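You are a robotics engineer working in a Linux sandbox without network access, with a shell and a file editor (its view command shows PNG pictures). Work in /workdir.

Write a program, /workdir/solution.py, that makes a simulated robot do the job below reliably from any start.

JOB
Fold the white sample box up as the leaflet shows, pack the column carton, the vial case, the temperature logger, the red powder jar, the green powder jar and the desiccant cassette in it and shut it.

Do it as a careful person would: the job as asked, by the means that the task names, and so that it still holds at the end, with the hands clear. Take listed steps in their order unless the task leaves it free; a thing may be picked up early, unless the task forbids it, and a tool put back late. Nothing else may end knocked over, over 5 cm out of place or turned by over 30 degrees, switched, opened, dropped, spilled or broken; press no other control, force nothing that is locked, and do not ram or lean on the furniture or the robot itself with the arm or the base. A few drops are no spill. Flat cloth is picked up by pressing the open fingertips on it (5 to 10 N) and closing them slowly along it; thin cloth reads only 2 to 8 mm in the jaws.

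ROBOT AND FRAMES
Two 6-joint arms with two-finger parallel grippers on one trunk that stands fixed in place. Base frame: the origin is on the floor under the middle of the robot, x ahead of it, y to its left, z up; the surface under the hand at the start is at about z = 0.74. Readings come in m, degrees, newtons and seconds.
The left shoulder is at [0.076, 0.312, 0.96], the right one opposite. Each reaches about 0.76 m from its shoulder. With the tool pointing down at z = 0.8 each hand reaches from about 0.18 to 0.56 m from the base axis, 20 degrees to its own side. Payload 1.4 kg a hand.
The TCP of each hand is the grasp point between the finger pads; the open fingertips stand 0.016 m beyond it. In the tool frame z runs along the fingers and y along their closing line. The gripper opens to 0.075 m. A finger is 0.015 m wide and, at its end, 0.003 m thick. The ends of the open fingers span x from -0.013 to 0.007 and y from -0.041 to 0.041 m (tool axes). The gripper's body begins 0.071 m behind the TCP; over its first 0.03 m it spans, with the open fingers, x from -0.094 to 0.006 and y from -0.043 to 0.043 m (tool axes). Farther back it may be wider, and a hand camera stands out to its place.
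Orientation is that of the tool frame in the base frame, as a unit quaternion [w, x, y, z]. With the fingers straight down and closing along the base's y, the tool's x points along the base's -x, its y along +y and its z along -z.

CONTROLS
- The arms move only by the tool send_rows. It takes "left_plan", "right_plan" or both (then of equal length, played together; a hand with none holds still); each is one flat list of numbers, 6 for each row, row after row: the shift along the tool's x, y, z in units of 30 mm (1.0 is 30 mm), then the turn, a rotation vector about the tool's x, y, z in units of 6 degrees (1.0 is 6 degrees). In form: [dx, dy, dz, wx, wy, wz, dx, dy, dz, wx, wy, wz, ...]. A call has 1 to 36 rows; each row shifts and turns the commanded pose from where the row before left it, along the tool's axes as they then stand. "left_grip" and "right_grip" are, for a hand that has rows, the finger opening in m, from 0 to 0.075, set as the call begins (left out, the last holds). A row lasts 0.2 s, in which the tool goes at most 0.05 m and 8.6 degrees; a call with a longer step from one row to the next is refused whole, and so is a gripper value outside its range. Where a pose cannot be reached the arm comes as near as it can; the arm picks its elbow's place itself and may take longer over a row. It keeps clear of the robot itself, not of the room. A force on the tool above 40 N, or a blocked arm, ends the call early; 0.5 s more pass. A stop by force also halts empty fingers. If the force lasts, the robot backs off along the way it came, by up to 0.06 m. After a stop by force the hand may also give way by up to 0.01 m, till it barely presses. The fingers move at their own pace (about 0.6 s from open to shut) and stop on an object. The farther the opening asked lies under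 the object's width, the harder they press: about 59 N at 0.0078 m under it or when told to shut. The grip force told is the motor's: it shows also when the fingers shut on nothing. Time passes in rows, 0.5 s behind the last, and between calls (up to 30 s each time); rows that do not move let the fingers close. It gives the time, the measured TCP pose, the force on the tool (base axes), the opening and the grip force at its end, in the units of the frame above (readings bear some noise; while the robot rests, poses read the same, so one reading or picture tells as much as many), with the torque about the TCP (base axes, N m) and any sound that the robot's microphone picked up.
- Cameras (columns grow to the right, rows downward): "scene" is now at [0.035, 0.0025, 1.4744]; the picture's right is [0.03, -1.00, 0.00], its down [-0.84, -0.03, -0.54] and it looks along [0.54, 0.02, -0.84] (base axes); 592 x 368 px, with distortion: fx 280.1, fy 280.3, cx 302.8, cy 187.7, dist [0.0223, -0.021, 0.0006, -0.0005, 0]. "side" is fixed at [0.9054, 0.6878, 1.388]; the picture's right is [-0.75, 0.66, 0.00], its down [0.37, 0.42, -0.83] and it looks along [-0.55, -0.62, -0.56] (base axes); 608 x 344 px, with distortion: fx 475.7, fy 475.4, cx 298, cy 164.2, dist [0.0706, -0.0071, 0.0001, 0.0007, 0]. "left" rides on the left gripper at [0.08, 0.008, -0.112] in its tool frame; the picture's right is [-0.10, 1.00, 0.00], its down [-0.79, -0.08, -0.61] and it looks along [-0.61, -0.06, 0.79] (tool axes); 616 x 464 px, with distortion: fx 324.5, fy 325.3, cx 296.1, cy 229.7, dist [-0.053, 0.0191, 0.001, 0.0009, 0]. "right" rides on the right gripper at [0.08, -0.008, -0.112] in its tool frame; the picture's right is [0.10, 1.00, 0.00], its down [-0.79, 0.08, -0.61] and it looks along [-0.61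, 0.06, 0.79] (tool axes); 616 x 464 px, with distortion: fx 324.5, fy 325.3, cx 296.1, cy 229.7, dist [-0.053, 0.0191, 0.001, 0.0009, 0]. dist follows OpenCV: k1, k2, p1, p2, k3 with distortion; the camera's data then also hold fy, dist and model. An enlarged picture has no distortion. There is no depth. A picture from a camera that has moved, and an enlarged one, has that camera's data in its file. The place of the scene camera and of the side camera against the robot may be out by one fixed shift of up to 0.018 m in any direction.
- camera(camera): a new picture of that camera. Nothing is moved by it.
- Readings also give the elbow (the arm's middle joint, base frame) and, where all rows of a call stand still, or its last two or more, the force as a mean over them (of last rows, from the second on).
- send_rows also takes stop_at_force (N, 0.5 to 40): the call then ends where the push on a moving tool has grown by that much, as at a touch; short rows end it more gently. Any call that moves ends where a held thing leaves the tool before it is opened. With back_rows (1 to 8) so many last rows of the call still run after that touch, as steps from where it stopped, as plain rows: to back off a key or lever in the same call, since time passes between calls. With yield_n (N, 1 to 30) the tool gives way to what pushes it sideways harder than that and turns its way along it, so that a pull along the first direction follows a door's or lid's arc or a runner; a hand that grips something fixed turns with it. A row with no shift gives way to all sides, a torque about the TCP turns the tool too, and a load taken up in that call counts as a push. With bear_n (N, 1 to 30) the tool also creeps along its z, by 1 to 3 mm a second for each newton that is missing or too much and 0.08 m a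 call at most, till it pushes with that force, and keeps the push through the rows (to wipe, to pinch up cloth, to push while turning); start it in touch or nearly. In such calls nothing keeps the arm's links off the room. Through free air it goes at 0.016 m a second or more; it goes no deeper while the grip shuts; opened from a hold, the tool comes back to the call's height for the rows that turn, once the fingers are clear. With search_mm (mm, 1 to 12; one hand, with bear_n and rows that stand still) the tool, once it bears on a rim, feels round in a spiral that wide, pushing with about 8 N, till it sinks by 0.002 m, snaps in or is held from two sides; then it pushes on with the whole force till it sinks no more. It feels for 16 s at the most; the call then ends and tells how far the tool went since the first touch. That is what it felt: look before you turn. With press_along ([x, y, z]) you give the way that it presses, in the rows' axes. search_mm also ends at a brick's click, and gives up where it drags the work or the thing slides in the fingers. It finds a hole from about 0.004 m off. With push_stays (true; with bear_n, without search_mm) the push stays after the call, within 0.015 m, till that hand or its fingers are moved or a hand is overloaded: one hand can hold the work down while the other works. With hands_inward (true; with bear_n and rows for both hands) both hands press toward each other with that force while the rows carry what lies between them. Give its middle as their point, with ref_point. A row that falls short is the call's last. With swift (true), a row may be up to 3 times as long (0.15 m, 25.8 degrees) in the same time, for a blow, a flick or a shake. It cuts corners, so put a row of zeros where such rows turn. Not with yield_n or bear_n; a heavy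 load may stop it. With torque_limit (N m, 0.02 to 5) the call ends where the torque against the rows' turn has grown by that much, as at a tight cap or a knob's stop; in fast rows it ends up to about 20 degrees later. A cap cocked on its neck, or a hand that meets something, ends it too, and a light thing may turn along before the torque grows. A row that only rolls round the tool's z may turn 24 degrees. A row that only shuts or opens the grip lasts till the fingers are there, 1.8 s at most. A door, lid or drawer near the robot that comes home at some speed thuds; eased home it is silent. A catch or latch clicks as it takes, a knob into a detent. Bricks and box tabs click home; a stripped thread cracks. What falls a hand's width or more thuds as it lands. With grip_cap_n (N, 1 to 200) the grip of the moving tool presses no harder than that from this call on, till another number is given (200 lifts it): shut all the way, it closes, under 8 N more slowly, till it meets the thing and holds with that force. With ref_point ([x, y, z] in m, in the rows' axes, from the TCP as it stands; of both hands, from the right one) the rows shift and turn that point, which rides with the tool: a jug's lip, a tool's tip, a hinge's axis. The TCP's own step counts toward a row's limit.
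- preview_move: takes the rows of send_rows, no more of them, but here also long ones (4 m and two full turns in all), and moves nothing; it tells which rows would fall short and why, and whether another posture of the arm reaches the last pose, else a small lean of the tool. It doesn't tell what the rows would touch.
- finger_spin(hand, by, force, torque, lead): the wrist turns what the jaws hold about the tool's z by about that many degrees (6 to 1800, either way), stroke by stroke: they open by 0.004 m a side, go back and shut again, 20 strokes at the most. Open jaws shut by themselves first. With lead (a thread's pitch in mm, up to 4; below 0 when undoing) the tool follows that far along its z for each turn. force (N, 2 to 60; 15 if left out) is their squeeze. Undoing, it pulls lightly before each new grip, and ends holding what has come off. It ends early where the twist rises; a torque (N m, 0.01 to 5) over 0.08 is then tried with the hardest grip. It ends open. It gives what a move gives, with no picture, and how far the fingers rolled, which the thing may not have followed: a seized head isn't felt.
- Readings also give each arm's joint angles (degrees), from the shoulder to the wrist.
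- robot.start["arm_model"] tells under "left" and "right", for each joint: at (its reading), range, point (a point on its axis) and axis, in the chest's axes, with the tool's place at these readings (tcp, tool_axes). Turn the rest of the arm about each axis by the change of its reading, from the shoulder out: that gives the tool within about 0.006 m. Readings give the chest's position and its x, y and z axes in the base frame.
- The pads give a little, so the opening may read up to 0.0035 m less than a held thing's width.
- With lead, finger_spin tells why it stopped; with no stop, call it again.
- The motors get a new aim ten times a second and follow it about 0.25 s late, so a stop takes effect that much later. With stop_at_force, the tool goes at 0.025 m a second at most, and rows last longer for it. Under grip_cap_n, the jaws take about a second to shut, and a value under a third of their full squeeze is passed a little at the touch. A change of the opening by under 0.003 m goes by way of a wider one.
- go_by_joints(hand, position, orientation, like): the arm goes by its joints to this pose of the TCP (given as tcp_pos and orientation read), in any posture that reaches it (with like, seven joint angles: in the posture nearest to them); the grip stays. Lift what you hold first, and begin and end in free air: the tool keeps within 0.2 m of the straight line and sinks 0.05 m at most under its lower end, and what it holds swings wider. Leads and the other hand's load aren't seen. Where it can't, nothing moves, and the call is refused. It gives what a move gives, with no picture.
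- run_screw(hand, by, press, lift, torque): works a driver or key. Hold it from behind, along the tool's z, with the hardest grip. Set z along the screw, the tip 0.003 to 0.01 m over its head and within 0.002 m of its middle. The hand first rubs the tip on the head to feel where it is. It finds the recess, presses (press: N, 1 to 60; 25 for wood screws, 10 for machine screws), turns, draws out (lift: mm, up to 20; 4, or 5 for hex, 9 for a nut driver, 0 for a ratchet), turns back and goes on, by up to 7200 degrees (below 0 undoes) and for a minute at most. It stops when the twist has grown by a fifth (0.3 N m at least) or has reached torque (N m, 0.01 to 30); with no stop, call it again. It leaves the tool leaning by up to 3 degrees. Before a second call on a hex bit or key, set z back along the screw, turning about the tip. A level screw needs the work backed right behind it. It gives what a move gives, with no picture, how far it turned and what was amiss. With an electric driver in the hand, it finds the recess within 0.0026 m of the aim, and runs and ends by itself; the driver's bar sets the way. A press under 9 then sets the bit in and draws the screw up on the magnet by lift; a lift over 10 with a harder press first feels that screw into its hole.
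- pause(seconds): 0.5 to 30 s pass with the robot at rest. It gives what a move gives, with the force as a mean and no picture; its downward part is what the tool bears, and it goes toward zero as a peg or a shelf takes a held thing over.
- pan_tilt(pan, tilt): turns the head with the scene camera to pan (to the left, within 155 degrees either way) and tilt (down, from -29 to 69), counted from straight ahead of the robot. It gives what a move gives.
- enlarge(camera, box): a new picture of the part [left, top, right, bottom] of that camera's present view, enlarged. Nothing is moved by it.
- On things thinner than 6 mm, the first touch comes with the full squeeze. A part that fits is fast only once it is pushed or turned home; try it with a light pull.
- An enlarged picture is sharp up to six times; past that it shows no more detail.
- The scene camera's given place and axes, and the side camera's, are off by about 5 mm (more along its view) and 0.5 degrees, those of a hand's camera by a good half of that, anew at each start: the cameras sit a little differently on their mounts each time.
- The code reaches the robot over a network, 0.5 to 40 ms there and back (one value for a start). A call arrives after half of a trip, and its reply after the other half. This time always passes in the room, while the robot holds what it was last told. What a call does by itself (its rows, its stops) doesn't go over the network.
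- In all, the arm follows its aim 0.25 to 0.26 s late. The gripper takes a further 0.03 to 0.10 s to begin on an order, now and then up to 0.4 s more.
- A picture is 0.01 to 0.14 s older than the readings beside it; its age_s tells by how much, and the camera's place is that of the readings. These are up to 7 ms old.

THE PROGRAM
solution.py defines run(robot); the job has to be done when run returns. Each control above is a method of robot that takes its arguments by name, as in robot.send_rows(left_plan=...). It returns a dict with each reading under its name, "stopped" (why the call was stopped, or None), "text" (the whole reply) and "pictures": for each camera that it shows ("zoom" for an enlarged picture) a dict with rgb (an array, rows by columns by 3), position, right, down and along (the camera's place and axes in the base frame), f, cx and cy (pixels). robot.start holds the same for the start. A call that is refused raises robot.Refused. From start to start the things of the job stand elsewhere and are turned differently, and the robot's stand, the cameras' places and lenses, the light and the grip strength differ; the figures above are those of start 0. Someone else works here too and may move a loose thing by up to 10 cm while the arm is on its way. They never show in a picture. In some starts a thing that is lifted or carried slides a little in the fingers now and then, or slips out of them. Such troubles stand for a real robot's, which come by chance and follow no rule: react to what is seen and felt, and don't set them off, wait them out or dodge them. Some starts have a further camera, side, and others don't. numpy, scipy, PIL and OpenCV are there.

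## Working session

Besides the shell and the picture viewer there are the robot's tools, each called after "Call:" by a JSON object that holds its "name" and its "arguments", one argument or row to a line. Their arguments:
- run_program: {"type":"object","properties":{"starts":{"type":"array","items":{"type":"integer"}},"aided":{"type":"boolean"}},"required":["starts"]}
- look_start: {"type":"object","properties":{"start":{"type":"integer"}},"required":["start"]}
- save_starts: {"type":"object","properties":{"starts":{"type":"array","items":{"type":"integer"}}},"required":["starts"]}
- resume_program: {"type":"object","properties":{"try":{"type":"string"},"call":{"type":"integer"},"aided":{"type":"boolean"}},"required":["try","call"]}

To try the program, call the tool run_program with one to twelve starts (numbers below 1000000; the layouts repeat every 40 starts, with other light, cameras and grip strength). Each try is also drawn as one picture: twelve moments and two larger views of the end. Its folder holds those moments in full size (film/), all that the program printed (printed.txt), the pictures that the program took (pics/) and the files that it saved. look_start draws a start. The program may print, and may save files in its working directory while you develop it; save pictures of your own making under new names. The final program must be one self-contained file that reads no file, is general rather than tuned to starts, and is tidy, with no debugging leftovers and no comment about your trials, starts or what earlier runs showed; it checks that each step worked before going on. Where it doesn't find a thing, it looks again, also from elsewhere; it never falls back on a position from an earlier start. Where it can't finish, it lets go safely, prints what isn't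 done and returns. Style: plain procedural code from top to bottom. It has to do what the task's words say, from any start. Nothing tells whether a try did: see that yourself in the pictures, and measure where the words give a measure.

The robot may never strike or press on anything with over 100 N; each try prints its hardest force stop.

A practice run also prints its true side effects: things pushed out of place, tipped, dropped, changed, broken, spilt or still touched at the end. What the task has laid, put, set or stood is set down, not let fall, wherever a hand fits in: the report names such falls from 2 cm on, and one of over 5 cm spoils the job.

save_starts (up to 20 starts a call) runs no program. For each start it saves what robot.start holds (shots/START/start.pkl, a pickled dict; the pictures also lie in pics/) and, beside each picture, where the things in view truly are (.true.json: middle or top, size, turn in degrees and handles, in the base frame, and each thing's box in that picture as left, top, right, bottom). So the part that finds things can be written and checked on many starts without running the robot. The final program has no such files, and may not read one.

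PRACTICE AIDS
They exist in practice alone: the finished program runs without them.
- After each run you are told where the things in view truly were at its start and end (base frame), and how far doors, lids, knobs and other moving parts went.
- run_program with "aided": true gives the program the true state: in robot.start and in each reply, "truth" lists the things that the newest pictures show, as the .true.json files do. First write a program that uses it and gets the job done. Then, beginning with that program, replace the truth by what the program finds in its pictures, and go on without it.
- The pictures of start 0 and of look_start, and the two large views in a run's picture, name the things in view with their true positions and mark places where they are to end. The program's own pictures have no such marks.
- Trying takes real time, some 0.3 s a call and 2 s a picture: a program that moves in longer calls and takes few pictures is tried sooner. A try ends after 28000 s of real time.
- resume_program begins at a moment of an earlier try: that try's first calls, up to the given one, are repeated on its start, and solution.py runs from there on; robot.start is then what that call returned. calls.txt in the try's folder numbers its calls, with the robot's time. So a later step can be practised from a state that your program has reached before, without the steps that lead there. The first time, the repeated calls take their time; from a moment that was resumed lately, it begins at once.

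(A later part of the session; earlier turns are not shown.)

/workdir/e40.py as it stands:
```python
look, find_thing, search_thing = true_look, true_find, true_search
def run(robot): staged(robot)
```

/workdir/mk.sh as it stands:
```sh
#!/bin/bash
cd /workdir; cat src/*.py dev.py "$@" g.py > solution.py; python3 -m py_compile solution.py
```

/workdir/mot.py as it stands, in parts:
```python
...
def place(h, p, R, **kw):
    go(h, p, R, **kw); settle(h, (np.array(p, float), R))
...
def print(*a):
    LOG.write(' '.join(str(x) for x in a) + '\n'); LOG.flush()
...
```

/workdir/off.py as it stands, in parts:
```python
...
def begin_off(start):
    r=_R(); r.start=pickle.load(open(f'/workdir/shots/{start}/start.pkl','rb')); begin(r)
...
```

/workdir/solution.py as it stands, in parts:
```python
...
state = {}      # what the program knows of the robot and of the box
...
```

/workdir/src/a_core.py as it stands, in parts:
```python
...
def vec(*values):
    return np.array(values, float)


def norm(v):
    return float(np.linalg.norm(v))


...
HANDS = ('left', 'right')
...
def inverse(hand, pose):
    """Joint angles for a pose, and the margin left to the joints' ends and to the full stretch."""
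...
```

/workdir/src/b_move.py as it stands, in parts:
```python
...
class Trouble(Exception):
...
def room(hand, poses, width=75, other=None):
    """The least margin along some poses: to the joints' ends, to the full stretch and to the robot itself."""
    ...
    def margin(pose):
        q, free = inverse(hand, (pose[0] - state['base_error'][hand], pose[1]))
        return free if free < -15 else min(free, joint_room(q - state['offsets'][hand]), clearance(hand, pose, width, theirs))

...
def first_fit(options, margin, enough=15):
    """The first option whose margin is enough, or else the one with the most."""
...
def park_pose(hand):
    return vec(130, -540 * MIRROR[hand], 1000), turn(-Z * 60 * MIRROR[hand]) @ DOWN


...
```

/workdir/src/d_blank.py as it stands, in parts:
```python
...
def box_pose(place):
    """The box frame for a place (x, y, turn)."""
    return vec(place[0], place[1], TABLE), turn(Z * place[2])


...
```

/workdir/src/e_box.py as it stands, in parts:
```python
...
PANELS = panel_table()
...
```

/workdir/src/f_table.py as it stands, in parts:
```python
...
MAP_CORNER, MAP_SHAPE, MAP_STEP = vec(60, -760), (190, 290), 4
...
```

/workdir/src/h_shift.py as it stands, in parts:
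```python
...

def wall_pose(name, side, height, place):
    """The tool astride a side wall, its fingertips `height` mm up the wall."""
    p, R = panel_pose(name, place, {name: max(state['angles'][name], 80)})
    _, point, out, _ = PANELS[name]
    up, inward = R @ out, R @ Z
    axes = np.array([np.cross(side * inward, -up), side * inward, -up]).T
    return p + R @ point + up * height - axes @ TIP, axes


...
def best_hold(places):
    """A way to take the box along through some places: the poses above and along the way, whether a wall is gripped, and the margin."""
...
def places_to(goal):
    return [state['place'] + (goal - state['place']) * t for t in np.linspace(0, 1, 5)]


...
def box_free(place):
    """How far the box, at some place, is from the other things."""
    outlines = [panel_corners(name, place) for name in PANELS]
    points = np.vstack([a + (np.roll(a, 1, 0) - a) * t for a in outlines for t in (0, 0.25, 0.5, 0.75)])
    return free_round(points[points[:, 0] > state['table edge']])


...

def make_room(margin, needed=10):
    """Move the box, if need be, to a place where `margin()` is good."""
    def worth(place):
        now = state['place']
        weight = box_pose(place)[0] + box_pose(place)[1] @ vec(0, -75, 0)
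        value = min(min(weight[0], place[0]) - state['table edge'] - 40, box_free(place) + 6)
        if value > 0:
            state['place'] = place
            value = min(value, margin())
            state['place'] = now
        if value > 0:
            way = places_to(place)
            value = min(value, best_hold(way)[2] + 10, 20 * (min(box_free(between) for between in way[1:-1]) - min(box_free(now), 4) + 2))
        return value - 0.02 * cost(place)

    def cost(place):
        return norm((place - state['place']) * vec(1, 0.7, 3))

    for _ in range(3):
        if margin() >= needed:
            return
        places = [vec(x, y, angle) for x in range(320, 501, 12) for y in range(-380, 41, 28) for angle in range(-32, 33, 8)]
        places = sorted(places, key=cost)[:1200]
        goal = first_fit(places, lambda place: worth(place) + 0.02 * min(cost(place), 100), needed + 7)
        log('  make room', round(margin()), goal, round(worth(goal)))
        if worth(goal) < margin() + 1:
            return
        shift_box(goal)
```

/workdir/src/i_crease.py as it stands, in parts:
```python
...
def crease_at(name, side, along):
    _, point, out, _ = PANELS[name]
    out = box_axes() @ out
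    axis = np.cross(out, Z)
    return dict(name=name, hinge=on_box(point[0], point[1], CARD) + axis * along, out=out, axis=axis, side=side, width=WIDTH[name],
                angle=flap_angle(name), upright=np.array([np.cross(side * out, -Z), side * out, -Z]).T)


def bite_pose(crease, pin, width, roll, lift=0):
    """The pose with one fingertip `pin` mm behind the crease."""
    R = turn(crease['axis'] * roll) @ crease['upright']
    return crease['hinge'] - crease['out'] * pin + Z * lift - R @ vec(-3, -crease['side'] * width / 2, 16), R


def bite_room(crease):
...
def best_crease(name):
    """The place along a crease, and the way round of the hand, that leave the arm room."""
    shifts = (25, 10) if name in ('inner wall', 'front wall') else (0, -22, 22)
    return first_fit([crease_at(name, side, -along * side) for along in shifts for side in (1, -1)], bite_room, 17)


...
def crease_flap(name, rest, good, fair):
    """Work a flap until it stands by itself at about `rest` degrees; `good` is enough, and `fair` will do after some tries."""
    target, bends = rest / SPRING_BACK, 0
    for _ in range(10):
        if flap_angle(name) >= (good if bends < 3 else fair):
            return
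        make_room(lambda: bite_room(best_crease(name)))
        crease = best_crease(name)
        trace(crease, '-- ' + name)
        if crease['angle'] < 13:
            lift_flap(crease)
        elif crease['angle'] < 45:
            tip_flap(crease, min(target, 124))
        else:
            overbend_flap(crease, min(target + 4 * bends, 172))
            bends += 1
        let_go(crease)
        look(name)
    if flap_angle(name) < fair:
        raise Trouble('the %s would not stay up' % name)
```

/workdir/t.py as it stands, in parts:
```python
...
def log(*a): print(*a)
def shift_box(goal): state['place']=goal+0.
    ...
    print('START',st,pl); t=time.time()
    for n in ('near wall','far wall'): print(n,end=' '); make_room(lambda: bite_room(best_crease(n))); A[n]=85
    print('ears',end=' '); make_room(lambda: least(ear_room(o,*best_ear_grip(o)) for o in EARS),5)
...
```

```bash
cd /workdir; python3 - <<'E'
s=open('src/h_shift.py').read()
a=s.index('def make_room')
s=s[:a]+'''def make_room(margin, needed=6):
    """Move the box, if need be, to a place where `margin()` is good."""
    def worth(place):
        now = state['place']
        weight = box_pose(place)[0] + box_pose(place)[1] @ vec(0, -75, 0)
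        value = min(min(weight[0], place[0]) - state['table edge'] - 40, box_free(place) + 6)
        if value > 0:
            state['place'] = place
            value = min(value, margin())
            state['place'] = now
        if value > 0:
            way = places_to(place)
            value = min(value, best_hold(way)[2] + 10, 20 * (min(box_free(between) for between in way[1:-1]) - min(box_free(now), 4) + 2))
        return value

    def cost(place):
        return norm((place - state['place']) * vec(1, 0.7, 3)) + 0.8 * norm((place - HANDY) * vec(1, 0.7, 4))

    for _ in range(3):
        if margin() >= needed:
            return
        places = sorted((vec(x, y, angle) for x in range(320, 501, 12) for y in range(-368, 25, 28) for angle in range(-24, 25, 8)), key=cost)
        cheapest = cost(places[0])
        goal = first_fit(places[:900], lambda place: worth(place) - 0.03 * max(cost(place) - cheapest - 60, 0), needed + 5)
        log('  make room', round(margin()), goal, round(worth(goal)))
        if worth(goal) < margin() + 2:
            return
        shift_box(goal)
'''
s=s.replace('''def wall_pose(name''','''HANDY = vec(395, -200, 0)       # where both arms reach the box best


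def wall_pose(name''')
open('src/h_shift.py','w').write(s)
E
time python3 t.py
```

```text
START 17 [ 433. -177.   -5.]
near wall   make room 6 [ 416. -200.  -24.] 13
far wall ears   make room -11 [ 380. -200.    0.] 11
inner wall front wall hem   make room 1 [ 380. -200.   -8.] 11
near wing   make room -47 [ 320. -200.   24.] 14
far wing lid flap lid   make room -17 [ 356. -144.    8.] 12
time 16
START 4 [ 511. -155.    8.]
near wall   make room -15 [ 452. -256.   16.] 5
  make room 5 [ 464. -312.   16.] 5
far wall   make room 3 [ 416. -228.    8.] 13
ears inner wall front wall hem   make room -12 [ 380. -200.   -8.] 11
near wing   make room -93 [ 356. -200.   24.] 7
far wing   make room 3 [ 392. -200.    0.] 15
lid flap lid   make room -48 [ 368. -116.    0.] 16
time 20
START 2 [ 322. -243.  -16.]
near wall   make room -11 [ 380. -228.    0.] 13
far wall ears inner wall front wall hem   make room 3 [ 380. -200.   -8.] 11
near wing   make room -10 [ 392. -200.    0.] 12
far wing lid flap lid   make room -48 [ 344. -144.    0.] 14
time 2
START 15 [ 470. -282.   17.]
near wall   make room 3 [ 440. -312.   24.] 6
far wall ears   make room -15 [ 416. -256.    8.] 10
inner wall front wall hem   make room -22 [ 380. -200.   -8.] 11
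near wing   make room -89 [ 416. -144.    8.] 5
  make room 5 [ 416. -116.    8.] 6
far wing lid flap lid   make room -25 [ 356. -144.    0.] 6
time 26
START 12 [387. -58. -33.]
near wall far wall ears   make room -15 [ 380. -200.    0.] 11
inner wall front wall hem   make room 1 [ 380. -200.   -8.] 11
near wing   make room -10 [ 392. -200.    0.] 12
far wing lid flap lid   make room -48 [ 344. -144.    0.] 14
time 4
START 11 [ 356. -125.   11.]
near wall   make room -1 [ 380. -172.    0.] 13
far wall ears inner wall front wall hem   make room 0 [ 380. -200.   -8.] 11
near wing   make room -10 [ 392. -200.    0.] 12
far wing lid flap lid   make room -48 [ 344. -144.    0.] 14
time 2
real	1m8.886s
user	1m8.572s
sys	0m0.062s
```

```bash
cd /workdir; cat > t4.py <<'E'
exec(open('t.py').read().split('for st,edge')[0])
begin_off(17)
for h in HANDS:
    p,R=park_pose(h); q=Rotation.from_matrix(R).as_quat(); state['reply'][h+'_tcp_pos']=p/1000; state['reply'][h+'_orientation']=np.roll(q,1); state['command'][h]=p,R
A=state['angles']={n:0 for n in PANELS}; state['free']=np.full(MAP_SHAPE,200.); state['table edge']=100
for n in ('near wing','far wing','near wall','far wall','lid flap'):
  print(n)
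  for yaw in (0,12):
    for y in (-256,-200,-144):
        row=[]
        for x in range(344,490,16):
            state['place']=vec(x,y,yaw); c=best_crease(n); row.append('%4.0f%s'%(bite_room(c),'+' if c['side']>0 else '-'))
        print('  yaw',yaw,'y',y,' '.join(row))
state['place']=vec(416,-200,0)
for side in (1,-1):
    c=crease_at('near wing',side,0)
    for step in ((45, 75, 0), (15, 55, 36), (5, 60, -2), (25, 8, 32), (20, 75, 0, 80)):
        pose=bite_pose(c,*step); print(side,step,inverse('right',pose), room('right',[pose]))
E
python3 t4.py
```

```text
near wing
  yaw 0 y -256   16-   13-   12-    9-    6-    3-   -1-   -5-   -4+   -7+
  yaw 0 y -200  -11-    1-   12-   12-    9-    6-    5+    2+   -1+   -5+
  yaw 0 y -144  -20+   -4+   12-   14+   12+    9+    6+    3+   -0+   -4+
  yaw 12 y -256   13-   10-    6-    3-   -1-   -5-  -12-  -18+  -17+  -19+
  yaw 12 y -200   14-   12-    9-    5-    2-   -2-   -6-   -9+   -8+  -14+
  yaw 12 y -144   15-   12-    9-    6-    3-    1+    0+   -4+   -8+  -14+
far wing
  yaw 0 y -256   17+   16+   13+    9+    4+    3-    0-  -15-  -25+  -31+
  yaw 0 y -200   22+   19+   18+   15+   11+   10-    7-   -5-  -21-  -27+
  yaw 0 y -144   25+   22+   20+   18-   17-   13-    8-   -1-  -17-  -33-
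  yaw 12 y -256   12+    8+    0+   -8-   -7-   -9-  -25-  -40+  -27-  -34-
  yaw 12 y -200   16+   13+    8+    0+    0-   -2-  -18-  -25+  -25-  -26-
  yaw 12 y -144   19+   15+   11+    8-    8-   -1-  -17-  -31+  -30+  -25-
near wall
  yaw 0 y -256  -23+   -7-    9-   14+   12-   10-    7-    4-    1-   -3-
  yaw 0 y -200  -23-   -7-    9+   13+   11+    9-    7-    4-    0-   -3-
  yaw 0 y -144  -23-   -7+    9+   11+    8+    5+    2+    1-   -1-   -5-
  yaw 12 y -256  -12-    4-   15-   15+   12+    9+    7+    4+    1+   -3+
  yaw 12 y -200  -12-    4-   14-   13-   10-    7-    5-    1-   -2-   -6-
  yaw 12 y -144  -12-    4-   13-   11-    8-    5-    2-   -1-   -5-   -9-
far wall
  yaw 0 y -256   20+   20+   20+   19+   16+   12+    7+   -4+  -20+  -36+
  yaw 0 y -200   23-   21-   18-   16-   15+   12+    7+   -5+  -21+  -37+
  yaw 0 y -144   20-   19-   16-   12-    7-    7+    4+  -12+  -24-  -23-
  yaw 12 y -256   23+   23+   21+   18+   16-   12-    7-   -5-  -20-  -36-
  yaw 12 y -200   20+   21+   20+   16+   13+    8+   -1+  -16+  -32+  -48+
  yaw 12 y -144   19-   18-   17+   14+   10+    3+  -12+  -28+  -43+  -24-
lid flap
  yaw 0 y -256   24-   22-   20-   17-   18-   15-   12-    8-    3-  -10-
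  yaw 0 y -200   28-   27-   25-   23-   20-   18-   19-   16-   12-    8-
  yaw 0 y -144   31-   30-   28-   26-   24-   22-   19-   20-   17-   14-
  yaw 12 y -256   19-   17-   14-   10-    5-   -4-  -17-  -25+  -26+  -27+
  yaw 12 y -200   21-   19-   19-   17-   13-    9-    4-   -7-  -22-  -30-
  yaw 12 y -144   25-   23-   20-   17-   18-   15-   11-    6-   -3-  -18-
1 (45, 75, 0) (array([ -18.8,   24.2,  132.5,   23.2,   90. , -108.8]), np.float64(9.1642975218748)) 9.1642975218748
1 (15, 55, 36) (array([ -14.2,   49.4,   95.2,   70.6,   98.3, -101.6]), np.float64(16.43417787763346)) 16.43417787763346
1 (5, 60, -2) (array([ -21.8,   18.7,  142.3,   17.2,   89.3, -111.8]), np.float64(6.228298156334404)) 6.228298156334404
1 (25, 8, 32) (array([ -13.5,   52.3,   90.5,   68.5,   97.1, -101.5]), np.float64(16.465324218813862)) 16.465324218813862
1 (20, 75, 0, 80) (array([ -20.6,    6.3,  132.1,   41.6,   90. , -110.6]), np.float64(7.362995393807722)) 7.362995393807722
-1 (45, 75, 0) (array([-33.2,  29.7, 122.9,  27.4,  90. ,  56.8]), np.float64(52.07075979009849)) 52.07075979009849
-1 (15, 55, 36) (array([-25.9,  53.8,  85.7,  73.7, 104.9,  68.6]), np.float64(14.345272990030011)) 14.345272990030011
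-1 (5, 60, -2) (array([-37.5,  24.9, 131.8,  21.7,  88.8,  52.6]), np.float64(43.15112609587561)) 43.15112609587561
-1 (25, 8, 32) (array([-24.8,  56.8,  80.8,  71.9, 102.8,  68.6]), np.float64(16.06724596253079)) 16.06724596253079
-1 (20, 75, 0, 80) (array([-35.8,  14.1, 122.6,  43.4,  90. ,  54.2]), np.float64(44.629202937494256)) 44.629202937494256
```

```bash
cd /workdir; sed -i 's/make_room(lambda: bite_room(best_crease(name)))/make_room(lambda: bite_room(best_crease(name)), 3)/' src/i_crease.py; sed -i 's/make_room(lambda: bite_room(best_crease(n)))/make_room(lambda: bite_room(best_crease(n)),3)/g' t.py; ./mk.sh e40.py
```

```text
(no output)
```

Call:
{"name": "run_program", "arguments": {
  "starts": [17,4,2],
  "aided": true
}}

```text
start 17: the program ran to its end; ended at 335 s after 163 calls; force stops 1, the hardest at 40 N; side effects: none; picture: runs/081_start17/film.png
truly, at the start (base frame, m): white sample box middle [0.433, -0.177, 0.741], turned 175.0 degrees; column carton middle [0.537, 0.143, 0.754], turned -93.0 degrees; white sample box inside top [0.433, -0.178, 0.743], turned 175.0 degrees; vial case middle [0.471, 0.191, 0.754], turned -102.0 degrees; temperature logger middle [0.462, 0.098, 0.752], turned -16.0 degrees; red powder jar middle [0.4, 0.206, 0.754], turned -96.0 degrees; green powder jar middle [0.39, 0.107, 0.754], turned -96.0 degrees; desiccant cassette middle [0.338, 0.162, 0.753], turned -101.0 degrees; steel sample tray middle [0.437, 0.152, 0.746], turned -96.0 degrees; white sample box right front ear middle [0.317, -0.054, 0.741], turned to -0.0 degrees (shut 90.0, open 0.0); white sample box right side middle [0.307, -0.166, 0.741], turned to 0.0 degrees (shut 90.0, open 0.0); white sample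 box inner wall middle [0.446, -0.012, 0.741], turned to -0.0 degrees (shut 90.0, open 0.0); white sample box wall top middle [0.444, -0.039, 0.741], turned to -0.0 degrees (shut 90.0, open 0.0); white sample box front wall middle [0.442, -0.066, 0.741], turned to -0.0 degrees (shut 90.0, open 0.0); white sample box right back ear middle [0.299, -0.276, 0.741], turned to 0.0 degrees (shut 90.0, open 0.0); white sample box back wall middle [0.424, -0.287, 0.741], turned to -0.0 degrees (shut 90.0, open 0.0)
truly, at the end (base frame, m): white sample box middle [0.449, -0.172, 0.741], turned 175.0 degrees; column carton middle [0.537, 0.143, 0.754], turned -93.0 degrees; white sample box inside top [0.449, -0.174, 0.743], turned 175.0 degrees; vial case middle [0.471, 0.191, 0.754], turned -102.0 degrees; temperature logger middle [0.462, 0.098, 0.752], turned -16.0 degrees; red powder jar middle [0.4, 0.206, 0.754], turned -96.0 degrees; green powder jar middle [0.39, 0.107, 0.754], turned -96.0 degrees; desiccant cassette middle [0.338, 0.162, 0.753], turned -101.0 degrees; white sample box right lid wing middle [0.315, -0.381, 0.742], turned to 0.8 degrees (shut 90.0, open 0.0); white sample box lid flap middle [0.422, -0.488, 0.742], turned to 0.0 degrees (shut 90.0, open 0.0); white sample box right back ear middle [0.317, -0.272, 0.752], turned to 0.3 degrees (shut 90.0, open 0.0); white sample box lid middle [0.431, -0.388, 0.742], turned to -0.2 degrees (shut 90.0, open 0.0); folded teal scrub top middle [0.468, 0.636, 0.769], turned -89.0 degrees; folded teal scrub top middle [0.485, 0.641, 0.749], turned -91.0 degrees
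truly, parts that move: white sample box right front ear turns from 90 (shut) to 0 (open) degrees: -0 at the start, -0 to 0.1 on the way, 0.1 at the end; white sample box right side turns from 90 (shut) to 0 (open) degrees: 0 at the start, 0 to 61.2 on the way, 24.4 at the end; white sample box inner wall turns from 90 (shut) to 0 (open) degrees: -0 at the start, -0.1 to -0 on the way, -0.1 at the end; white sample box wall top turns from 90 (shut) to 0 (open) degrees: -0 at the start, -0.1 to -0 on the way, -0.1 at the end; white sample box front wall turns from 90 (shut) to 0 (open) degrees: -0 at the start, -0 to 1 on the way, 0.4 at the end; white sample box right back ear turns from 90 (shut) to 0 (open) degrees: 0 at the start, 0 to 0.3 on the way, 0.3 at the end; white sample box back wall turns from 90 (shut) to 0 (open) degrees: -0 at the start, -0 to 0.5 on the way, 0.1 at the end; white sample box right lid wing turns from 90 (shut) to 0 (open) degrees: 0 at the start, 0 to 0.8 on the way, 0.8 at the end

start 4: the program ran to its end; ended at 2810 s after 652 calls; force stops 3, the hardest at 40 N; side effects: sample box on the floor; picture: runs/081_start4/film.png
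truly, at the start (base frame, m): white sample box middle [0.511, -0.155, 0.741], turned -172.0 degrees; column carton middle [0.575, 0.173, 0.754], turned -81.0 degrees; white sample box inside top [0.511, -0.157, 0.743], turned -172.0 degrees; vial case middle [0.501, 0.207, 0.754], turned -90.0 degrees; temperature logger middle [0.511, 0.114, 0.752], turned -4.0 degrees; red powder jar middle [0.428, 0.208, 0.754], turned -84.0 degrees; green powder jar middle [0.439, 0.108, 0.754], turned -84.0 degrees; desiccant cassette middle [0.376, 0.152, 0.753], turned -89.0 degrees; steel sample tray middle [0.475, 0.162, 0.746], turned -84.0 degrees; white sample box right front ear middle [0.37, -0.062, 0.741], turned to -0.0 degrees (shut 90.0, open 0.0); white sample box right side middle [0.386, -0.173, 0.741], turned to 0.0 degrees (shut 90.0, open 0.0); white sample box inner wall middle [0.487, 0.008, 0.741], turned to -0.0 degrees (shut 90.0, open 0.0); white sample box wall top middle [0.491, -0.018, 0.741], turned to -0.0 degrees (shut 90.0, open 0.0); white sample box front wall middle [0.495, -0.046, 0.741], turned to -0.0 degrees (shut 90.0, open 0.0); white sample box right back ear middle [0.402, -0.282, 0.741], turned to 0.0 degrees (shut 90.0, open 0.0); white sample box left front ear middle [0.619, -0.026, 0.741], turned to -0.0 degrees (shut 90.0, open 0.0)
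truly, at the end (base frame, m): white sample box middle [-0.009, -0.363, 0.029], turned -120.0 degrees; column carton middle [0.575, 0.173, 0.754], turned -81.0 degrees; vial case middle [0.501, 0.207, 0.754], turned -90.0 degrees; temperature logger middle [0.511, 0.114, 0.752], turned -4.0 degrees; red powder jar middle [0.428, 0.208, 0.754], turned -84.0 degrees; green powder jar middle [0.439, 0.108, 0.754], turned -84.0 degrees; desiccant cassette middle [0.376, 0.152, 0.753], turned -89.0 degrees; folded teal scrub top middle [0.518, 0.636, 0.769], turned -89.0 degrees
truly, parts that move: white sample box right front ear turns from 90 (shut) to 0 (open) degrees: -0 at the start, -11.6 to 59.4 on the way, 3.3 at the end; white sample box right side turns from 90 (shut) to 0 (open) degrees: 0 at the start, 0 to 140.4 on the way, 90.5 at the end; white sample box inner wall turns from 90 (shut) to 0 (open) degrees: -0 at the start, -0 to -0 on the way, 0 at the end; white sample box wall top turns from 90 (shut) to 0 (open) degrees: -0 at the start, -0.1 to 0.3 on the way, 0.3 at the end; white sample box front wall turns from 90 (shut) to 0 (open) degrees: -0 at the start, -0 to 2 on the way, 2 at the end; white sample box right back ear turns from 90 (shut) to 0 (open) degrees: 0 at the start, -11.6 to 0.3 on the way, -0.9 at the end; white sample box left front ear turns from 90 (shut) to 0 (open) degrees: -0 at the start, -0 to 0.3 on the way, 0.3 at the end; white sample box right lid wing turns from 90 (shut) to 0 (open) degrees: 0 at the start, 0 to 0.1 on the way, 0 at the end

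start 2: the program ran to its end; ended at 345 s after 166 calls; force stops 0; side effects: none; picture: runs/081_start2/film.png
truly, at the start (base frame, m): white sample box middle [0.322, -0.243, 0.741], turned 164.0 degrees; column carton middle [0.437, 0.1, 0.754], turned -89.0 degrees; white sample box inside top [0.322, -0.244, 0.743], turned 164.0 degrees; vial case middle [0.369, 0.144, 0.754], turned -98.0 degrees; temperature logger middle [0.366, 0.05, 0.752], turned -12.0 degrees; red powder jar middle [0.297, 0.155, 0.754], turned -92.0 degrees; green powder jar middle [0.294, 0.055, 0.754], turned -92.0 degrees; desiccant cassette middle [0.238, 0.107, 0.753], turned -97.0 degrees; white sample box wall top middle [0.36, -0.11, 0.741], turned to -0.0 degrees (shut 90.0, open 0.0); white sample box front wall middle [0.352, -0.136, 0.741], turned to -0.0 degrees (shut 90.0, open 0.0); white sample box inner wall middle [0.367, -0.084, 0.741], turned to -0.0 degrees (shut 90.0, open 0.0); white sample box right front ear middle [0.232, -0.1, 0.741], turned to -0.0 degrees (shut 90.0, open 0.0); white sample box right side middle [0.201, -0.208, 0.741], turned to 0.0 degrees (shut 90.0, open 0.0); white sample box left front ear middle [0.474, -0.169, 0.741], turned to -0.0 degrees (shut 90.0, open 0.0); steel sample tray middle [0.338, 0.103, 0.746], turned -92.0 degrees; white sample box left side middle [0.443, -0.277, 0.741], turned to 0.0 degrees (shut 90.0, open 0.0)
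truly, at the end (base frame, m): white sample box middle [0.358, -0.228, 0.741], turned 166.0 degrees; column carton middle [0.437, 0.1, 0.754], turned -89.0 degrees; white sample box inside top [0.358, -0.229, 0.743], turned 166.0 degrees; vial case middle [0.369, 0.144, 0.754], turned -98.0 degrees; temperature logger middle [0.366, 0.05, 0.752], turned -12.0 degrees; red powder jar middle [0.297, 0.155, 0.754], turned -92.0 degrees; green powder jar middle [0.294, 0.055, 0.754], turned -92.0 degrees; desiccant cassette middle [0.238, 0.107, 0.753], turned -97.0 degrees; white sample box right lid wing middle [0.193, -0.413, 0.742], turned to 0.6 degrees (shut 90.0, open 0.0); white sample box lid flap middle [0.282, -0.536, 0.742], turned to 0.0 degrees (shut 90.0, open 0.0); white sample box lid middle [0.306, -0.438, 0.742], turned to -0.1 degrees (shut 90.0, open 0.0); folded teal scrub top middle [0.369, 0.586, 0.769], turned -89.0 degrees; white sample box right back ear middle [0.211, -0.305, 0.747], turned to 0.4 degrees (shut 90.0, open 0.0); folded teal scrub top middle [0.386, 0.591, 0.749], turned -91.0 degrees; white sample box back wall middle [0.332, -0.335, 0.742], turned to 0.0 degrees (shut 90.0, open 0.0); white sample box left lid wing middle [0.418, -0.469, 0.742], turned to 0.0 degrees (shut 90.0, open 0.0)
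truly, parts that move: white sample box wall top turns from 90 (shut) to 0 (open) degrees: -0 at the start, -0.1 to -0 on the way, -0.1 at the end; white sample box front wall turns from 90 (shut) to 0 (open) degrees: -0 at the start, -0 to 0.5 on the way, 0.3 at the end; white sample box inner wall turns from 90 (shut) to 0 (open) degrees: -0 at the start, -0 to -0 on the way, -0 at the end; white sample box right front ear turns from 90 (shut) to 0 (open) degrees: -0 at the start, -0 to 0.8 on the way, 0.7 at the end; white sample box right side turns from 90 (shut) to 0 (open) degrees: 0 at the start, -0.1 to 67.2 on the way, 13.7 at the end; white sample box left front ear turns from 90 (shut) to 0 (open) degrees: -0 at the start, -0 to -0 on the way, 0 at the end; white sample box left side turns from 90 (shut) to 0 (open) degrees: 0 at the start, 0 to 0.2 on the way, 0.2 at the end; white sample box lid flap turns from 90 (shut) to 0 (open) degrees: 0 at the start, 0 to 0 on the way, 0 at the end
```

```bash
cd /workdir; ls runs | tail -4
```

```text
080_start17
081_start17
081_start2
081_start4
```

```bash
cd /workdir; for s in 17 2; do echo == $s; ls -l --time-style=full-iso runs/081_start$s | cut -c30- | head -14; cut -c1-150 runs/081_start$s/log.txt | head -70; done
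```

```text
== 17

348 1970-01-01 00:00:00.000000000 +0000 calls.txt
674 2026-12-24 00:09:28.876093383 +0000 ck_s1_35.pkl
865 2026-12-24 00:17:52.656114632 +0000 ck_trouble163.pkl
096 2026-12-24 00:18:16.112115621 +0000 film
436 1970-01-01 00:00:00.000000000 +0000 film.png
035 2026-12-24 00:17:52.656114632 +0000 log.txt
096 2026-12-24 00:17:52.644114631 +0000 looks
096 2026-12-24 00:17:52.588764840 +0000 pics
  0 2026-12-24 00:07:36.857594075 +0000 printed.txt
016 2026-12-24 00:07:36.272179087 +0000 solution.py
calibrated [ 433.  -175.9   -4.5] [ 433. -177.   -5.] 13 [6, 7]
scene [14.9 10.  -3.1 -0.2  0.1 -0.1] edge 252.0
CHECKPOINT s1_35 call 35 t 62.2  box [ 433. -177.   -5.]
   real 111 cpu 9
     roll d5 o56 r16 nS=22
     roll d-1 o48 r35 nS=39
   look #47 t86 nS=39 [ 433. -175.   -5.]
     roll d23 o66 r15 
     roll d20 o58 r31 nS=61
     draw d14 o43 r32 nS=47
     draw d9 o35 r33 nS=51
     draw d7 o32 r32 nS=53
     draw d7 o31 r32 nS=53
  #59 STOP row 2 (right hand): the force on the tool passed its limit  of 4
   look #63 t116 nS=53 [ 457. -177.   -6.]
     flat 77  d34 o63 r26 nS=13
     flat 112 d33 o34 r27 nS=13
     flat 133 d32 o24 r28 nS=13
     flat 145 d30 o20 r25 nS=13
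     flat 153 d30 o18 r20 nS=13
   look #76 t146 nS=13 [ 454. -176.   -6.]
     roll d14 o59 r16 nS=36
     roll d11 o54 r31 nS=55
     draw d6 o51 r33 nS=54
   look #88 t171 nS=54 [ 454. -176.   -6.]
     flat 77  d34 o62 r26 nS=13
     flat 112 d33 o34 r27 nS=13
     flat 137 d32 o22 r28 nS=13
     flat 149 d30 o19 r25 nS=13
     flat 157 d30 o16 r20 nS=13
   look #101 t201 nS=13 [ 452. -174.   -5.]
     roll d16 o61 r16 nS=37
     roll d12 o54 r31 nS=56
     draw d9 o52 r33 nS=56
   look #113 t226 nS=56 [ 453. -174.   -5.]
     flat 77  d37 o65 r27 nS=13
     flat 112 d36 o37 r27 nS=13
     flat 141 d35 o24 r29 nS=13
     flat 153 d33 o19 r26 nS=13
     flat 161 d33 o17 r20 nS=13
   look #126 t255 nS=13 [ 451. -173.   -5.]
     roll d16 o61 r15 nS=36
     roll d13 o55 r30 nS=56
     draw d9 o52 r33 nS=57
   look #138 t280 nS=57 [ 451. -172.   -5.]
     flat 77  d37 o66 r27 nS=13
     flat 112 d36 o37 r28 nS=13
     flat 145 d35 o23 r28 nS=13
     flat 157 d33 o17 r26 nS=13
     flat 165 d33 o14 r20 nS=13
   look #151 t310 nS=13 [ 448. -171.   -5.]
     roll d15 o59 r16 nS=36
     roll d11 o53 r31 nS=56
     draw d8 o52 r33 nS=56
   look #163 t335 nS=56 [ 449. -171.   -5.]
TROUBLE the near wall would not stay up nS~56 nW=1 box [ 449. -172.   -5.]
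CHECKPOINT trouble163 call 163 t 334.6 nS~56 nW=1 box [ 449. -172.   -5.]
== 2

411 1970-01-01 00:00:00.000000000 +0000 calls.txt
674 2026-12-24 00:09:28.304093359 +0000 ck_s1_35.pkl
865 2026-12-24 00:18:19.468797176 +0000 ck_trouble166.pkl
096 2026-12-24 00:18:44.104116802 +0000 film
344 1970-01-01 00:00:00.000000000 +0000 film.png
910 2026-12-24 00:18:19.468797176 +0000 log.txt
096 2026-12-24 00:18:19.464115763 +0000 looks
096 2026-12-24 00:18:19.452219995 +0000 pics
  0 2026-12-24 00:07:34.764115468 +0000 printed.txt
016 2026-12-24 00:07:34.178902939 +0000 solution.py
calibrated [ 321.5 -241.   -16.1] [ 322. -243.  -16.] 13 [6, 7]
scene [-10.7   1.5   4.2   0.2  -0.1   0.1] edge 188.0
CHECKPOINT s1_35 call 35 t 62.0  box [ 322. -243.  -16.]
   real 113 cpu 9
  make room -4 [ 380. -228.    0.] 13
   look #41 t76  [ 359. -230.  -14.]
     roll d4 o54 r17 nS=22
     roll d-1 o50 r35 nS=41
   look #53 t101 nS=41 [ 358. -229.  -14.]
     roll d24 o40 r13 nS=8
     roll d23 o33 r31 nS=8
     draw d24 o17 r30 nS=8
   look #66 t130 nS=8 [ 359. -230.  -14.]
     roll d10 o60 r17 nS=32
     roll d5 o52 r35 nS=52
   look #78 t154 nS=52 [ 360. -230.  -14.]
     flat 77  d35 o62 r27 nS=12
     flat 112 d34 o35 r28 nS=12
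     flat 133 d34 o26 r28 nS=12
     flat 145 d32 o21 r26 nS=12
     flat 153 d32 o19 r20 nS=12
   look #91 t183 nS=12 [ 359. -229.  -14.]
     roll d15 o64 r17 nS=39
     roll d10 o54 r36 nS=62
   look #103 t207 nS=62 [ 362. -230.  -14.]
     flat 77  d42 o69 r27 nS=14
     flat 112 d41 o41 r28 nS=14
     flat 137 d41 o29 r29 nS=14
     flat 149 d39 o25 r26 nS=14
     flat 157 d39 o21 r21 nS=14
   look #116 t237 nS=14 [ 361. -229.  -14.]
     roll d20 o67 r16 nS=41
     roll d17 o59 r32 nS=65
     draw d15 o58 r33 nS=66
   look #128 t261 nS=66 [ 360. -229.  -14.]
     flat 77  d46 o73 r27 nS=13
     flat 112 d45 o46 r29 nS=13
     flat 141 d45 o30 r30 nS=14
     flat 153 d43 o25 r26 nS=14
     flat 161 d43 o21 r21 nS=14
   look #141 t291 nS=14 [ 359. -228.  -14.]
     roll d22 o68 r16 nS=42
     roll d20 o60 r32 nS=66
     draw d18 o59 r34 nS=67
   look #153 t315 nS=67 [ 359. -228.  -14.]
     flat 77  d50 o74 r28 nS=14
     flat 112 d49 o49 r29 nS=14
     flat 145 d48 o30 r29 nS=14
     flat 157 d46 o24 r26 nS=14
     flat 165 d47 o20 r21 nS=14
   look #166 t345 nS=14 [ 358. -227.  -14.]
TROUBLE the near wall would not stay up nS~14 nFE~1 box [ 358. -228.  -14.]
CHECKPOINT trouble166 call 166 t 345.1 nS~14 nFE~1 box [ 358. -228.  -14.]
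```

```bash
cd /workdir; s=4; ls -l --time-style=full-iso runs/081_start$s | cut -c30- | head -14; grep -v "^     " runs/081_start$s/log.txt | cut -c1-130 | head -90; wc -l runs/081_start4/log.txt;  ls -l --time-style=full-iso runs/081_start4/looks | awk '{print $7,$9}' | sed -n '1~8p'
```

```text
514 1970-01-01 00:00:00.000000000 +0000 calls.txt
674 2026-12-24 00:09:16.625079415 +0000 ck_s1_33.pkl
865 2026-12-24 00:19:26.136775771 +0000 ck_s2_188.pkl
866 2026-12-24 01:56:39.298989921 +0000 ck_trouble652.pkl
096 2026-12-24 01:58:58.340370472 +0000 film
655 1970-01-01 00:00:00.000000000 +0000 film.png
035 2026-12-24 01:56:39.298989921 +0000 log.txt
096 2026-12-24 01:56:39.292364608 +0000 looks
288 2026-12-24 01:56:39.257854401 +0000 pics
  0 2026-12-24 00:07:36.584088647 +0000 printed.txt
016 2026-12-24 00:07:36.023228189 +0000 solution.py
calibrated [ 510.2 -156.4    7.9] [ 511. -155.    8.] 12 [6, 6]
scene [-0.7  4.8  4.9  0.1  0.1  0.2] edge 300.0
CHECKPOINT s1_33 call 33 t 58.2  box [ 511. -155.    8.]
   real 99 cpu 9
  make room -24 [ 440. -256.   16.] 2
   look #39 t80  [ 460. -236.   12.]
  make room -3 [ 440. -228.   24.] 2
   look #45 t99  [ 452. -230.   14.]
  make room -2 [ 440. -228.   24.] 2
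   look #51 t118  [ 451. -228.   15.]
   look #63 t145 nS=18 [ 450. -229.   15.]
  make room -1 [ 392. -200.    0.] 8
   look #69 t158  [ 414. -210.   12.]
   look #81 t180 nS=29 [ 416. -209.   12.]
   look #95 t205 nS=69 [ 418. -209.   12.]
  #101 STOP row 2 (right hand): the force on the tool passed its limit  of 5
   look #105 t221  [ 420. -209.   12.]
   look #118 t247 nS=81 nFE=-9 [ 422. -210.   11.]
   look #130 t272 nFE=-4 [ 426. -210.   11.]
  make room 1 [ 404. -200.    0.] 11
   look #139 t291  [ 407. -198.    1.]
   look #151 t316 fS=8 [ 401. -198.    1.]
  #159 STOP row 6 (right hand): the force on the tool passed its limit  of 13
   look #163 t337 fS=31 [ 390. -199.    1.]
  #170 STOP row 12 (right hand): the force on the tool passed its limit of 13
   look #174 t357 fS=40 [ 377. -200.    1.]
   look #187 t386 fS=120 [ 376. -200.    1.]
CHECKPOINT s2_188 call 188 t 387.1 nS=82 fS~120 nFE~-4 nBE=-1 box [ 376. -201.    1.]
   real 709 cpu 31
  #196 TEXT ['heard: thud']
   look #198 t416  [  -7. -362.   59.]
  make room -26 [ 368. -172.  -16.] 0
  #199 TEXT ["right hand out of reach, approached as far as the arm can: row 20 (row 20: the arm would meet the robot's body; shor
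  #199 STOP row 20 (right hand): the arm was blocked (arm near the robo of 20
   look #204 t449  [  -7. -362.   59.]
  make room -26 [ 368. -172.  -16.] 0
  #205 TEXT ["right hand out of reach, approached as far as the arm can: row 20 (row 20: the arm would meet the robot's body; shor
   look #210 t482  [  -7. -362.   59.]
  make room -26 [ 368. -172.  -16.] 0
  #211 TEXT ["right hand out of reach, approached as far as the arm can: row 20 (row 20: the arm would meet the robot's body; shor
   look #216 t516  [  -7. -362.   59.]
  make room -14 [ 368. -228.  -24.] -3
  #217 TEXT ["right hand out of reach, approached as far as the arm can: row 20 (row 20: the arm would meet the robot's body; shor
   look #222 t542  [  -7. -362.   59.]
  make room -14 [ 368. -228.  -24.] -3
  #223 TEXT ["right hand out of reach, approached as far as the arm can: row 20 (row 20: the arm would meet the robot's body; shor
   look #228 t569  [  -7. -362.   59.]
  make room -14 [ 368. -228.  -24.] -3
  #229 TEXT ["right hand out of reach, approached as far as the arm can: row 20 (row 20: the arm would meet the robot's body; shor
   look #234 t597  [  -7. -362.   59.]
  #236 TEXT ["right hand out of reach, approached as far as the arm can: row 3 (row 3: the arm would meet the robot's body; short 
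   look #240 t610  [  -7. -362.   59.]
  make room -26 [ 368. -172.  -16.] 0
  #241 TEXT ["right hand out of reach, approached as far as the arm can: row 20 (row 20: the arm would meet the robot's body; shor
   look #246 t646  [  -7. -362.   59.]
  make room -26 [ 368. -172.  -16.] 0
  #247 TEXT ["right hand out of reach, approached as far as the arm can: row 20 (row 20: the arm would meet the robot's body; shor
   look #252 t681  [  -7. -362.   59.]
  make room -26 [ 368. -172.  -16.] 0
  #253 TEXT ["right hand out of reach, approached as far as the arm can: row 20 (row 20: the arm would meet the robot's body; shor
   look #258 t717  [  -7. -362.   59.]
  make room -15 [ 404. -312.   24.] -1
  #259 TEXT ["right hand out of reach, approached as far as the arm can: row 20 (row 20: the arm would meet the robot's body; shor
   look #264 t742  [  -7. -362.   59.]
  make room -15 [ 404. -312.   24.] -1
  #265 TEXT ["right hand out of reach, approached as far as the arm can: row 20 (row 20: the arm would meet the robot's body; shor
   look #270 t768  [  -7. -362.   59.]
  make room -15 [ 404. -312.   24.] -1
  #271 TEXT ["right hand out of reach, approached as far as the arm can: row 20 (row 20: the arm would meet the robot's body; shor
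   look #276 t794  [  -7. -362.   59.]
  #277 TEXT ["right hand out of reach, approached as far as the arm can: row 23 (row 23: the arm would meet the robot's body; shor
   look #281 t807  [  -7. -362.   59.]
  make room -26 [ 368. -172.  -16.] 0
  #282 TEXT ["right hand out of reach, approached as far as the arm can: row 20 (row 20: the arm would meet the robot's body; shor
   look #287 t840  [  -7. -362.   59.]
  make room -26 [ 368. -172.  -16.] 0
  #288 TEXT ["right hand out of reach, approached as far as the arm can: row 20 (row 20: the arm would meet the robot's body; shor
   look #293 t869  [  -7. -362.   59.]
  make room -26 [ 368. -172.  -16.] 0
  #294 TEXT ["right hand out of reach, approached as far as the arm can: row 20 (row 20: the arm would meet the robot's body; shor
   look #299 t896  [  -7. -362.   59.]
  make room -23 [ 368. -172.  -16.] 0
  #300 TEXT ["right hand out of reach, approached as far as the arm can: row 20 (row 20: the arm would meet the robot's body; shor
   look #305 t917  [  -7. -362.   59.]
  make room -23 [ 368. -172.  -16.] 0
  #306 TEXT ["right hand out of reach, approached as far as the arm can: row 20 (row 20: the arm would meet the robot's body; shor
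   look #311 t938  [  -7. -362.   59.]
  make room -23 [ 368. -172.  -16.] 0
  #312 TEXT ["right hand out of reach, approached as far as the arm can: row 20 (row 20: the arm would meet the robot's body; shor
   look #317 t962  [  -7. -362.   59.]
286 runs/081_start4/log.txt
 
00:14:23.546468192 0105.pkl
00:20:37.152121570 0198.pkl
00:29:19.857866003 0246.pkl
00:37:53.626281389 0293.pkl
00:46:49.269307510 0340.pkl
00:57:43.426567310 0387.pkl
01:08:29.245837005 0435.pkl
01:18:34.936624349 0482.pkl
01:28:33.824293517 0528.pkl
01:39:25.731452506 0576.pkl
01:50:46.143465824 0623.pkl
```

```bash
cd /workdir; ls src_old; cat src_old/g_crease.py | sed -n '1,400p' | grep -v '^\s*$' | grep -v '"""' | cut -c1-200
```

```text
a_core.py
b_move.py
c_cam.py
d_blank.py
e_box.py
g_crease.py
h_ears.py
i_front.py
j_lid.py
k_pack.py
# ---------------------------------------------------------------- creasing a flap with one hand
# One finger pins the card behind the crease, the other catches the flap's edge; the hand rolls and closes.
WIDTH = {'near wall': 48.5, 'far wall': 48.5, 'near wing': 39.2, 'far wing': 39.2, 'lid flap': 43.0, 'inner wall': 45.3, 'front wall': 56.3}
def flap_angle(name):
    return state['angles'][name] + (state['angles']['wall top'] if name == 'inner wall' else 0)
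def crease_at(name, side, along):
    _, point, out, _ = PANELS[name]
    out = box_axes() @ out
    axis = np.cross(out, Z)
    return dict(name=name, hinge=on_box(point[0], point[1], CARD) + axis * along, out=out, axis=axis, side=side, width=WIDTH[name],
                angle=flap_angle(name), upright=np.array([np.cross(side * out, -Z), side * out, -Z]).T)
def bite_pose(crease, pin, width, roll, lift=0):
    R = turn(crease['axis'] * roll) @ crease['upright']
    return crease['hinge'] - crease['out'] * pin + Z * lift - R @ vec(-3, -crease['side'] * width / 2, 16), R
def best_crease(name):
    steps = (5, 60, -2), (15, 55, 36), (45, 75, 0), (25, 8, 32), (20, 75, 0, 80)
    shifts = (25, 10, 0) if name in ('inner wall', 'front wall') else (0, -20, 20, -35, 35)
    return first_fit([crease_at(name, side, -along * side) for along in shifts for side in (1, -1)],
                     lambda crease: room('right', [bite_pose(crease, *step) for step in steps]), 20)
def bite_now(crease):
    p, R = where('right')
    width = opening('right')
    pin = (crease['hinge'] - p - R @ vec(0, -crease['side'] * width / 2, 16)) @ crease['out']
    return pin, width, atan2(R[:, 2] @ crease['out'], -R[2, 2])
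def bear(crease, steps, press, inward=0.28, share=1, **options):
    def load(pose, width, press, inward):
        full = wrench(pose[1], -Z - crease['out'] * inward, vec(0, -crease['side'] * (width / 2 + 1.5) * share, 16)) * press
        bend = np.abs(inverse('right', loaded('right', pose, full))[0] - inverse('right', pose)[0]).max()
        return full * min(1, 24 / bend)
    poses = [bite_pose(crease, *step) for step in steps]
    loads = [load(pose, step[1], press, inward) for pose, step in zip(poses, steps)]
    # A call may only end with the arm trailing its aim by a modest way.
    ends = [load(poses[-1], steps[-1][1], press * part, inward * way) for part, way in ((1, 1), (1, 0.7), (1, 0.4), (1, 0), (0.8, 0), (0.6, 0))]
    last = first_fit(ends, lambda end: 44 + 3.3 * norm(end[:3]) - norm(loaded('right', poses[-1], end)[0] - poses[-1][0]), 0)
    rows = glide_rows('right', poses, loads, options.pop('step', 4), options.pop('swivel', 3))
    rows += rows[-1:] * options.pop('rest', 0)
    if last is not ends[0]:
        rows += plan('right', [loaded('right', poses[-1], last)], 30, start=to_true('right', rows[-1]))
        state['push']['right'] = last
    return send({'right': rows}, {'right': options.pop('grip', None)}, **options)
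def straddle(crease, pin):
    regain('right')
    high, first = 15 + crease['width'] * sin(min(crease['angle'], 90)), pin
    if crease['name'] == 'front wall':
        high, first = high + 48, pin - 5 - max(48 * cos(crease['angle'] + flap_angle('inner wall')), 0)
    above = bite_pose(crease, first, 75, -2, max(high, 70))
    if norm(aim('right')[0] - above[0]) > 60 and not swing('right', above, grip=75, grip_cap_n=200):
        return False
    way = [bite_pose(crease, first, 75, -2, high), bite_pose(crease, first, 75, -2, max(high - 30, 12)), bite_pose(crease, pin, 75, -2, 7)]
    return (glide('right', way, step=15, swivel=7, grip=75, grip_cap_n=200, rest=0)
            and bear(crease, [(pin, 75, -2)], 6, 0, 0, step=3))
def roll_up(crease, rolls, press):
    def span(pin, roll):
        rise = crease['width'] * sin(crease['angle']) + pin * sin(roll)
        return pin * cos(roll) + np.sqrt(max(crease['width'] ** 2 - rise ** 2, 0))
    for start, end in zip(rolls[:-1], rolls[1:]):
        pin, width, _ = bite_now(crease)
        steps = [(pin, max(width + span(pin, roll) - span(pin, start), 3), roll) for roll in np.linspace(start, end, 4)[1:]]
        if not bear(crease, steps, press, rest=1):
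            return False
        trace(crease, 'roll')
    return True
def draw_over(crease, roll, press, last, squeeze):
    for _ in range(5):
        pin, width, _ = bite_now(crease)
        if width < last + 4:
            break
        goal = max(width - 18, last)
        if not bear(crease, [(pin, goal, roll)], press, rest=1, grip=goal, grip_cap_n=squeeze):
            return False
        trace(crease, 'draw')
        if opening('right') > width - 3:
            break
    return True
def let_go(crease):
    pin, width, roll = bite_now(crease)
    if width < 60 and not state['lost']['right']:
        bear(crease, [(pin, 75, roll)], 10, 0, step=9, grip=75, grip_cap_n=200)
        trace(crease, 'open')
    glide('right', [bite_pose(crease, pin, 75, roll, 3), bite_pose(crease, pin, 75, roll * 0.6, 25), bite_pose(crease, min(pin, 25), 75, 0, 80)],
          step=14, swivel=7, grip=75, grip_cap_n=200, rest=0)
    regain('right')
def lift_flap(crease):
    pin = 68 - crease['width'] * cos(crease['angle'])
    if straddle(crease, pin) and bear(crease, [(pin, 68, -2)], 6, 0, 0, grip=0, grip_cap_n=5, rest=3):
        pin, width, _ = bite_now(crease)
        if bear(crease, [(pin, width, -2.5)], 24, share=0.5) and set_grip('right', 0, rows=2, grip_cap_n=16):
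            trace(crease, 'firm')
            roll_up(crease, (-2, 16, 34), 24)
def tip_flap(crease):
    pin = 69 - crease['width'] * cos(crease['angle']) - 1.3 * sin(crease['angle'])
    if (straddle(crease, pin) and bear(crease, [(pin, 75, -2)], 22, share=0.8)
            and bear(crease, [(pin, 67, -2)], 22, share=0.8, grip=0, grip_cap_n=12, rest=2) and roll_up(crease, (-2, 15, 30), 22)):
        draw_over(crease, 30, 22, 14, 13)
def overbend_flap(crease, target):
    def step(angle, most):
        pin, radius, slope = bite_now(crease)[0], 0.68 * crease['width'], -sin(angle) / cos(angle)
        roll = min(atan2(radius * sin(angle), pin + radius * cos(angle)), most)
        return pin, (0.4 + slope * pin) / (sin(roll) + slope * cos(roll)), roll
    pin = min(70 - crease['width'] * cos(crease['angle']) - 1.3 * sin(crease['angle']), crease['width'] + 15)
    if not (straddle(crease, pin) and bear(crease, [(pin, 75, -2), (pin, 75, 10)], 18, 0.15, swivel=5)):
        return
    press, share = (25, -0.5) if crease['name'] in ('near wall', 'far wall') else (18, 0)
    stages = ((77, 26, 18, 0.22, 1, 0), (112, 27, 18, 0.2, 1, 0), (target - 20, 28, 18, 0.15, 0.5, 0), (target - 8, 25, press, 0.08, 0, 1),
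              (target, 20, press, 0.08, share, 26))
    for angle, roll, press, inward, share, rest in stages[crease['angle'] > 70:]:
        goal = step(angle, roll)
        if not bear(crease, [goal], press, inward, share, rest=rest, grip=goal[1], grip_cap_n=40):
            return
        trace(crease, 'flat %d o%.0f r%.0f' % (angle, goal[1], goal[2]))
def crease_flap(name, least, target=154):
    for _ in range(9):
        if flap_angle(name) >= least:
            return
        crease = best_crease(name)
        trace(crease, '-- ' + name)
        if crease['angle'] < 13:
            lift_flap(crease)
        elif crease['angle'] < 45:
            tip_flap(crease)
        else:
            overbend_flap(crease, target)
            target += 4
        let_go(crease)
        look()
    if flap_angle(name) < least:
        raise Trouble('the %s would not stay up' % name)
# ---------------------------------------------------------------- moving the box by a wall
def wall_pose(name, side, height, place):
    p, R = panel_pose(name, place)
    _, point, out, _ = PANELS[name]
    up, inward = R @ out, R @ Z
    axes = np.array([np.cross(side * inward, -up), side * inward, -up]).T
    return p + R @ point + up * height - axes @ TIP, axes
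def slide_box(goal):
    places = [state['place'] + (goal - state['place']) * t for t in np.linspace(0, 1, 5)]
    grips = [(side + ' wall', way) for side in SIDES if state['angles'][side + ' wall'] > 60 for way in (1, -1)]
    grip = first_fit(grips, lambda grip: room('right', [wall_pose(*grip, height, place) for place in places for height in (18, 90)], 40))
    if swing('right', wall_pose(*grip, 90, places[0]), grip=40, grip_cap_n=200) and arrive('right', wall_pose(*grip, 18, places[0]), step=20):
        set_grip('right', 0, grip_cap_n=25)
        glide('right', [wall_pose(*grip, 18, place) for place in places[1:]], step=10, swivel=3)
        set_grip('right', 40, rows=2, grip_cap_n=200)
    p, R = aim('right')
    move('right', (p - R[:, 2] * 75, R))
    regain('right')
    look()
def drag_box(by):
    R = turn(Z * atan2(*(on_box(0, 0, 0) - ARM_BASE['right'])[1::-1])) @ DOWN
    start = on_box(0, 0, CARD) - by / 2 - R @ TIP
    if (swing('right', (start + Z * 60, R), grip=75, grip_cap_n=200)
            and glide('right', [(start + Z * 8, R), (start, R)], [np.zeros(3), -Z * 5], step=12)):
        glide('right', [(start + by * t, R) for t in (0.1, 1.1)], -Z * 5 + unit(by) * 2, step=6)
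    p, R = where('right')
    glide('right', [(p + Z * 3, R), (p + Z * 70, R)], step=20, rest=0)
    regain('right')
    look()
```

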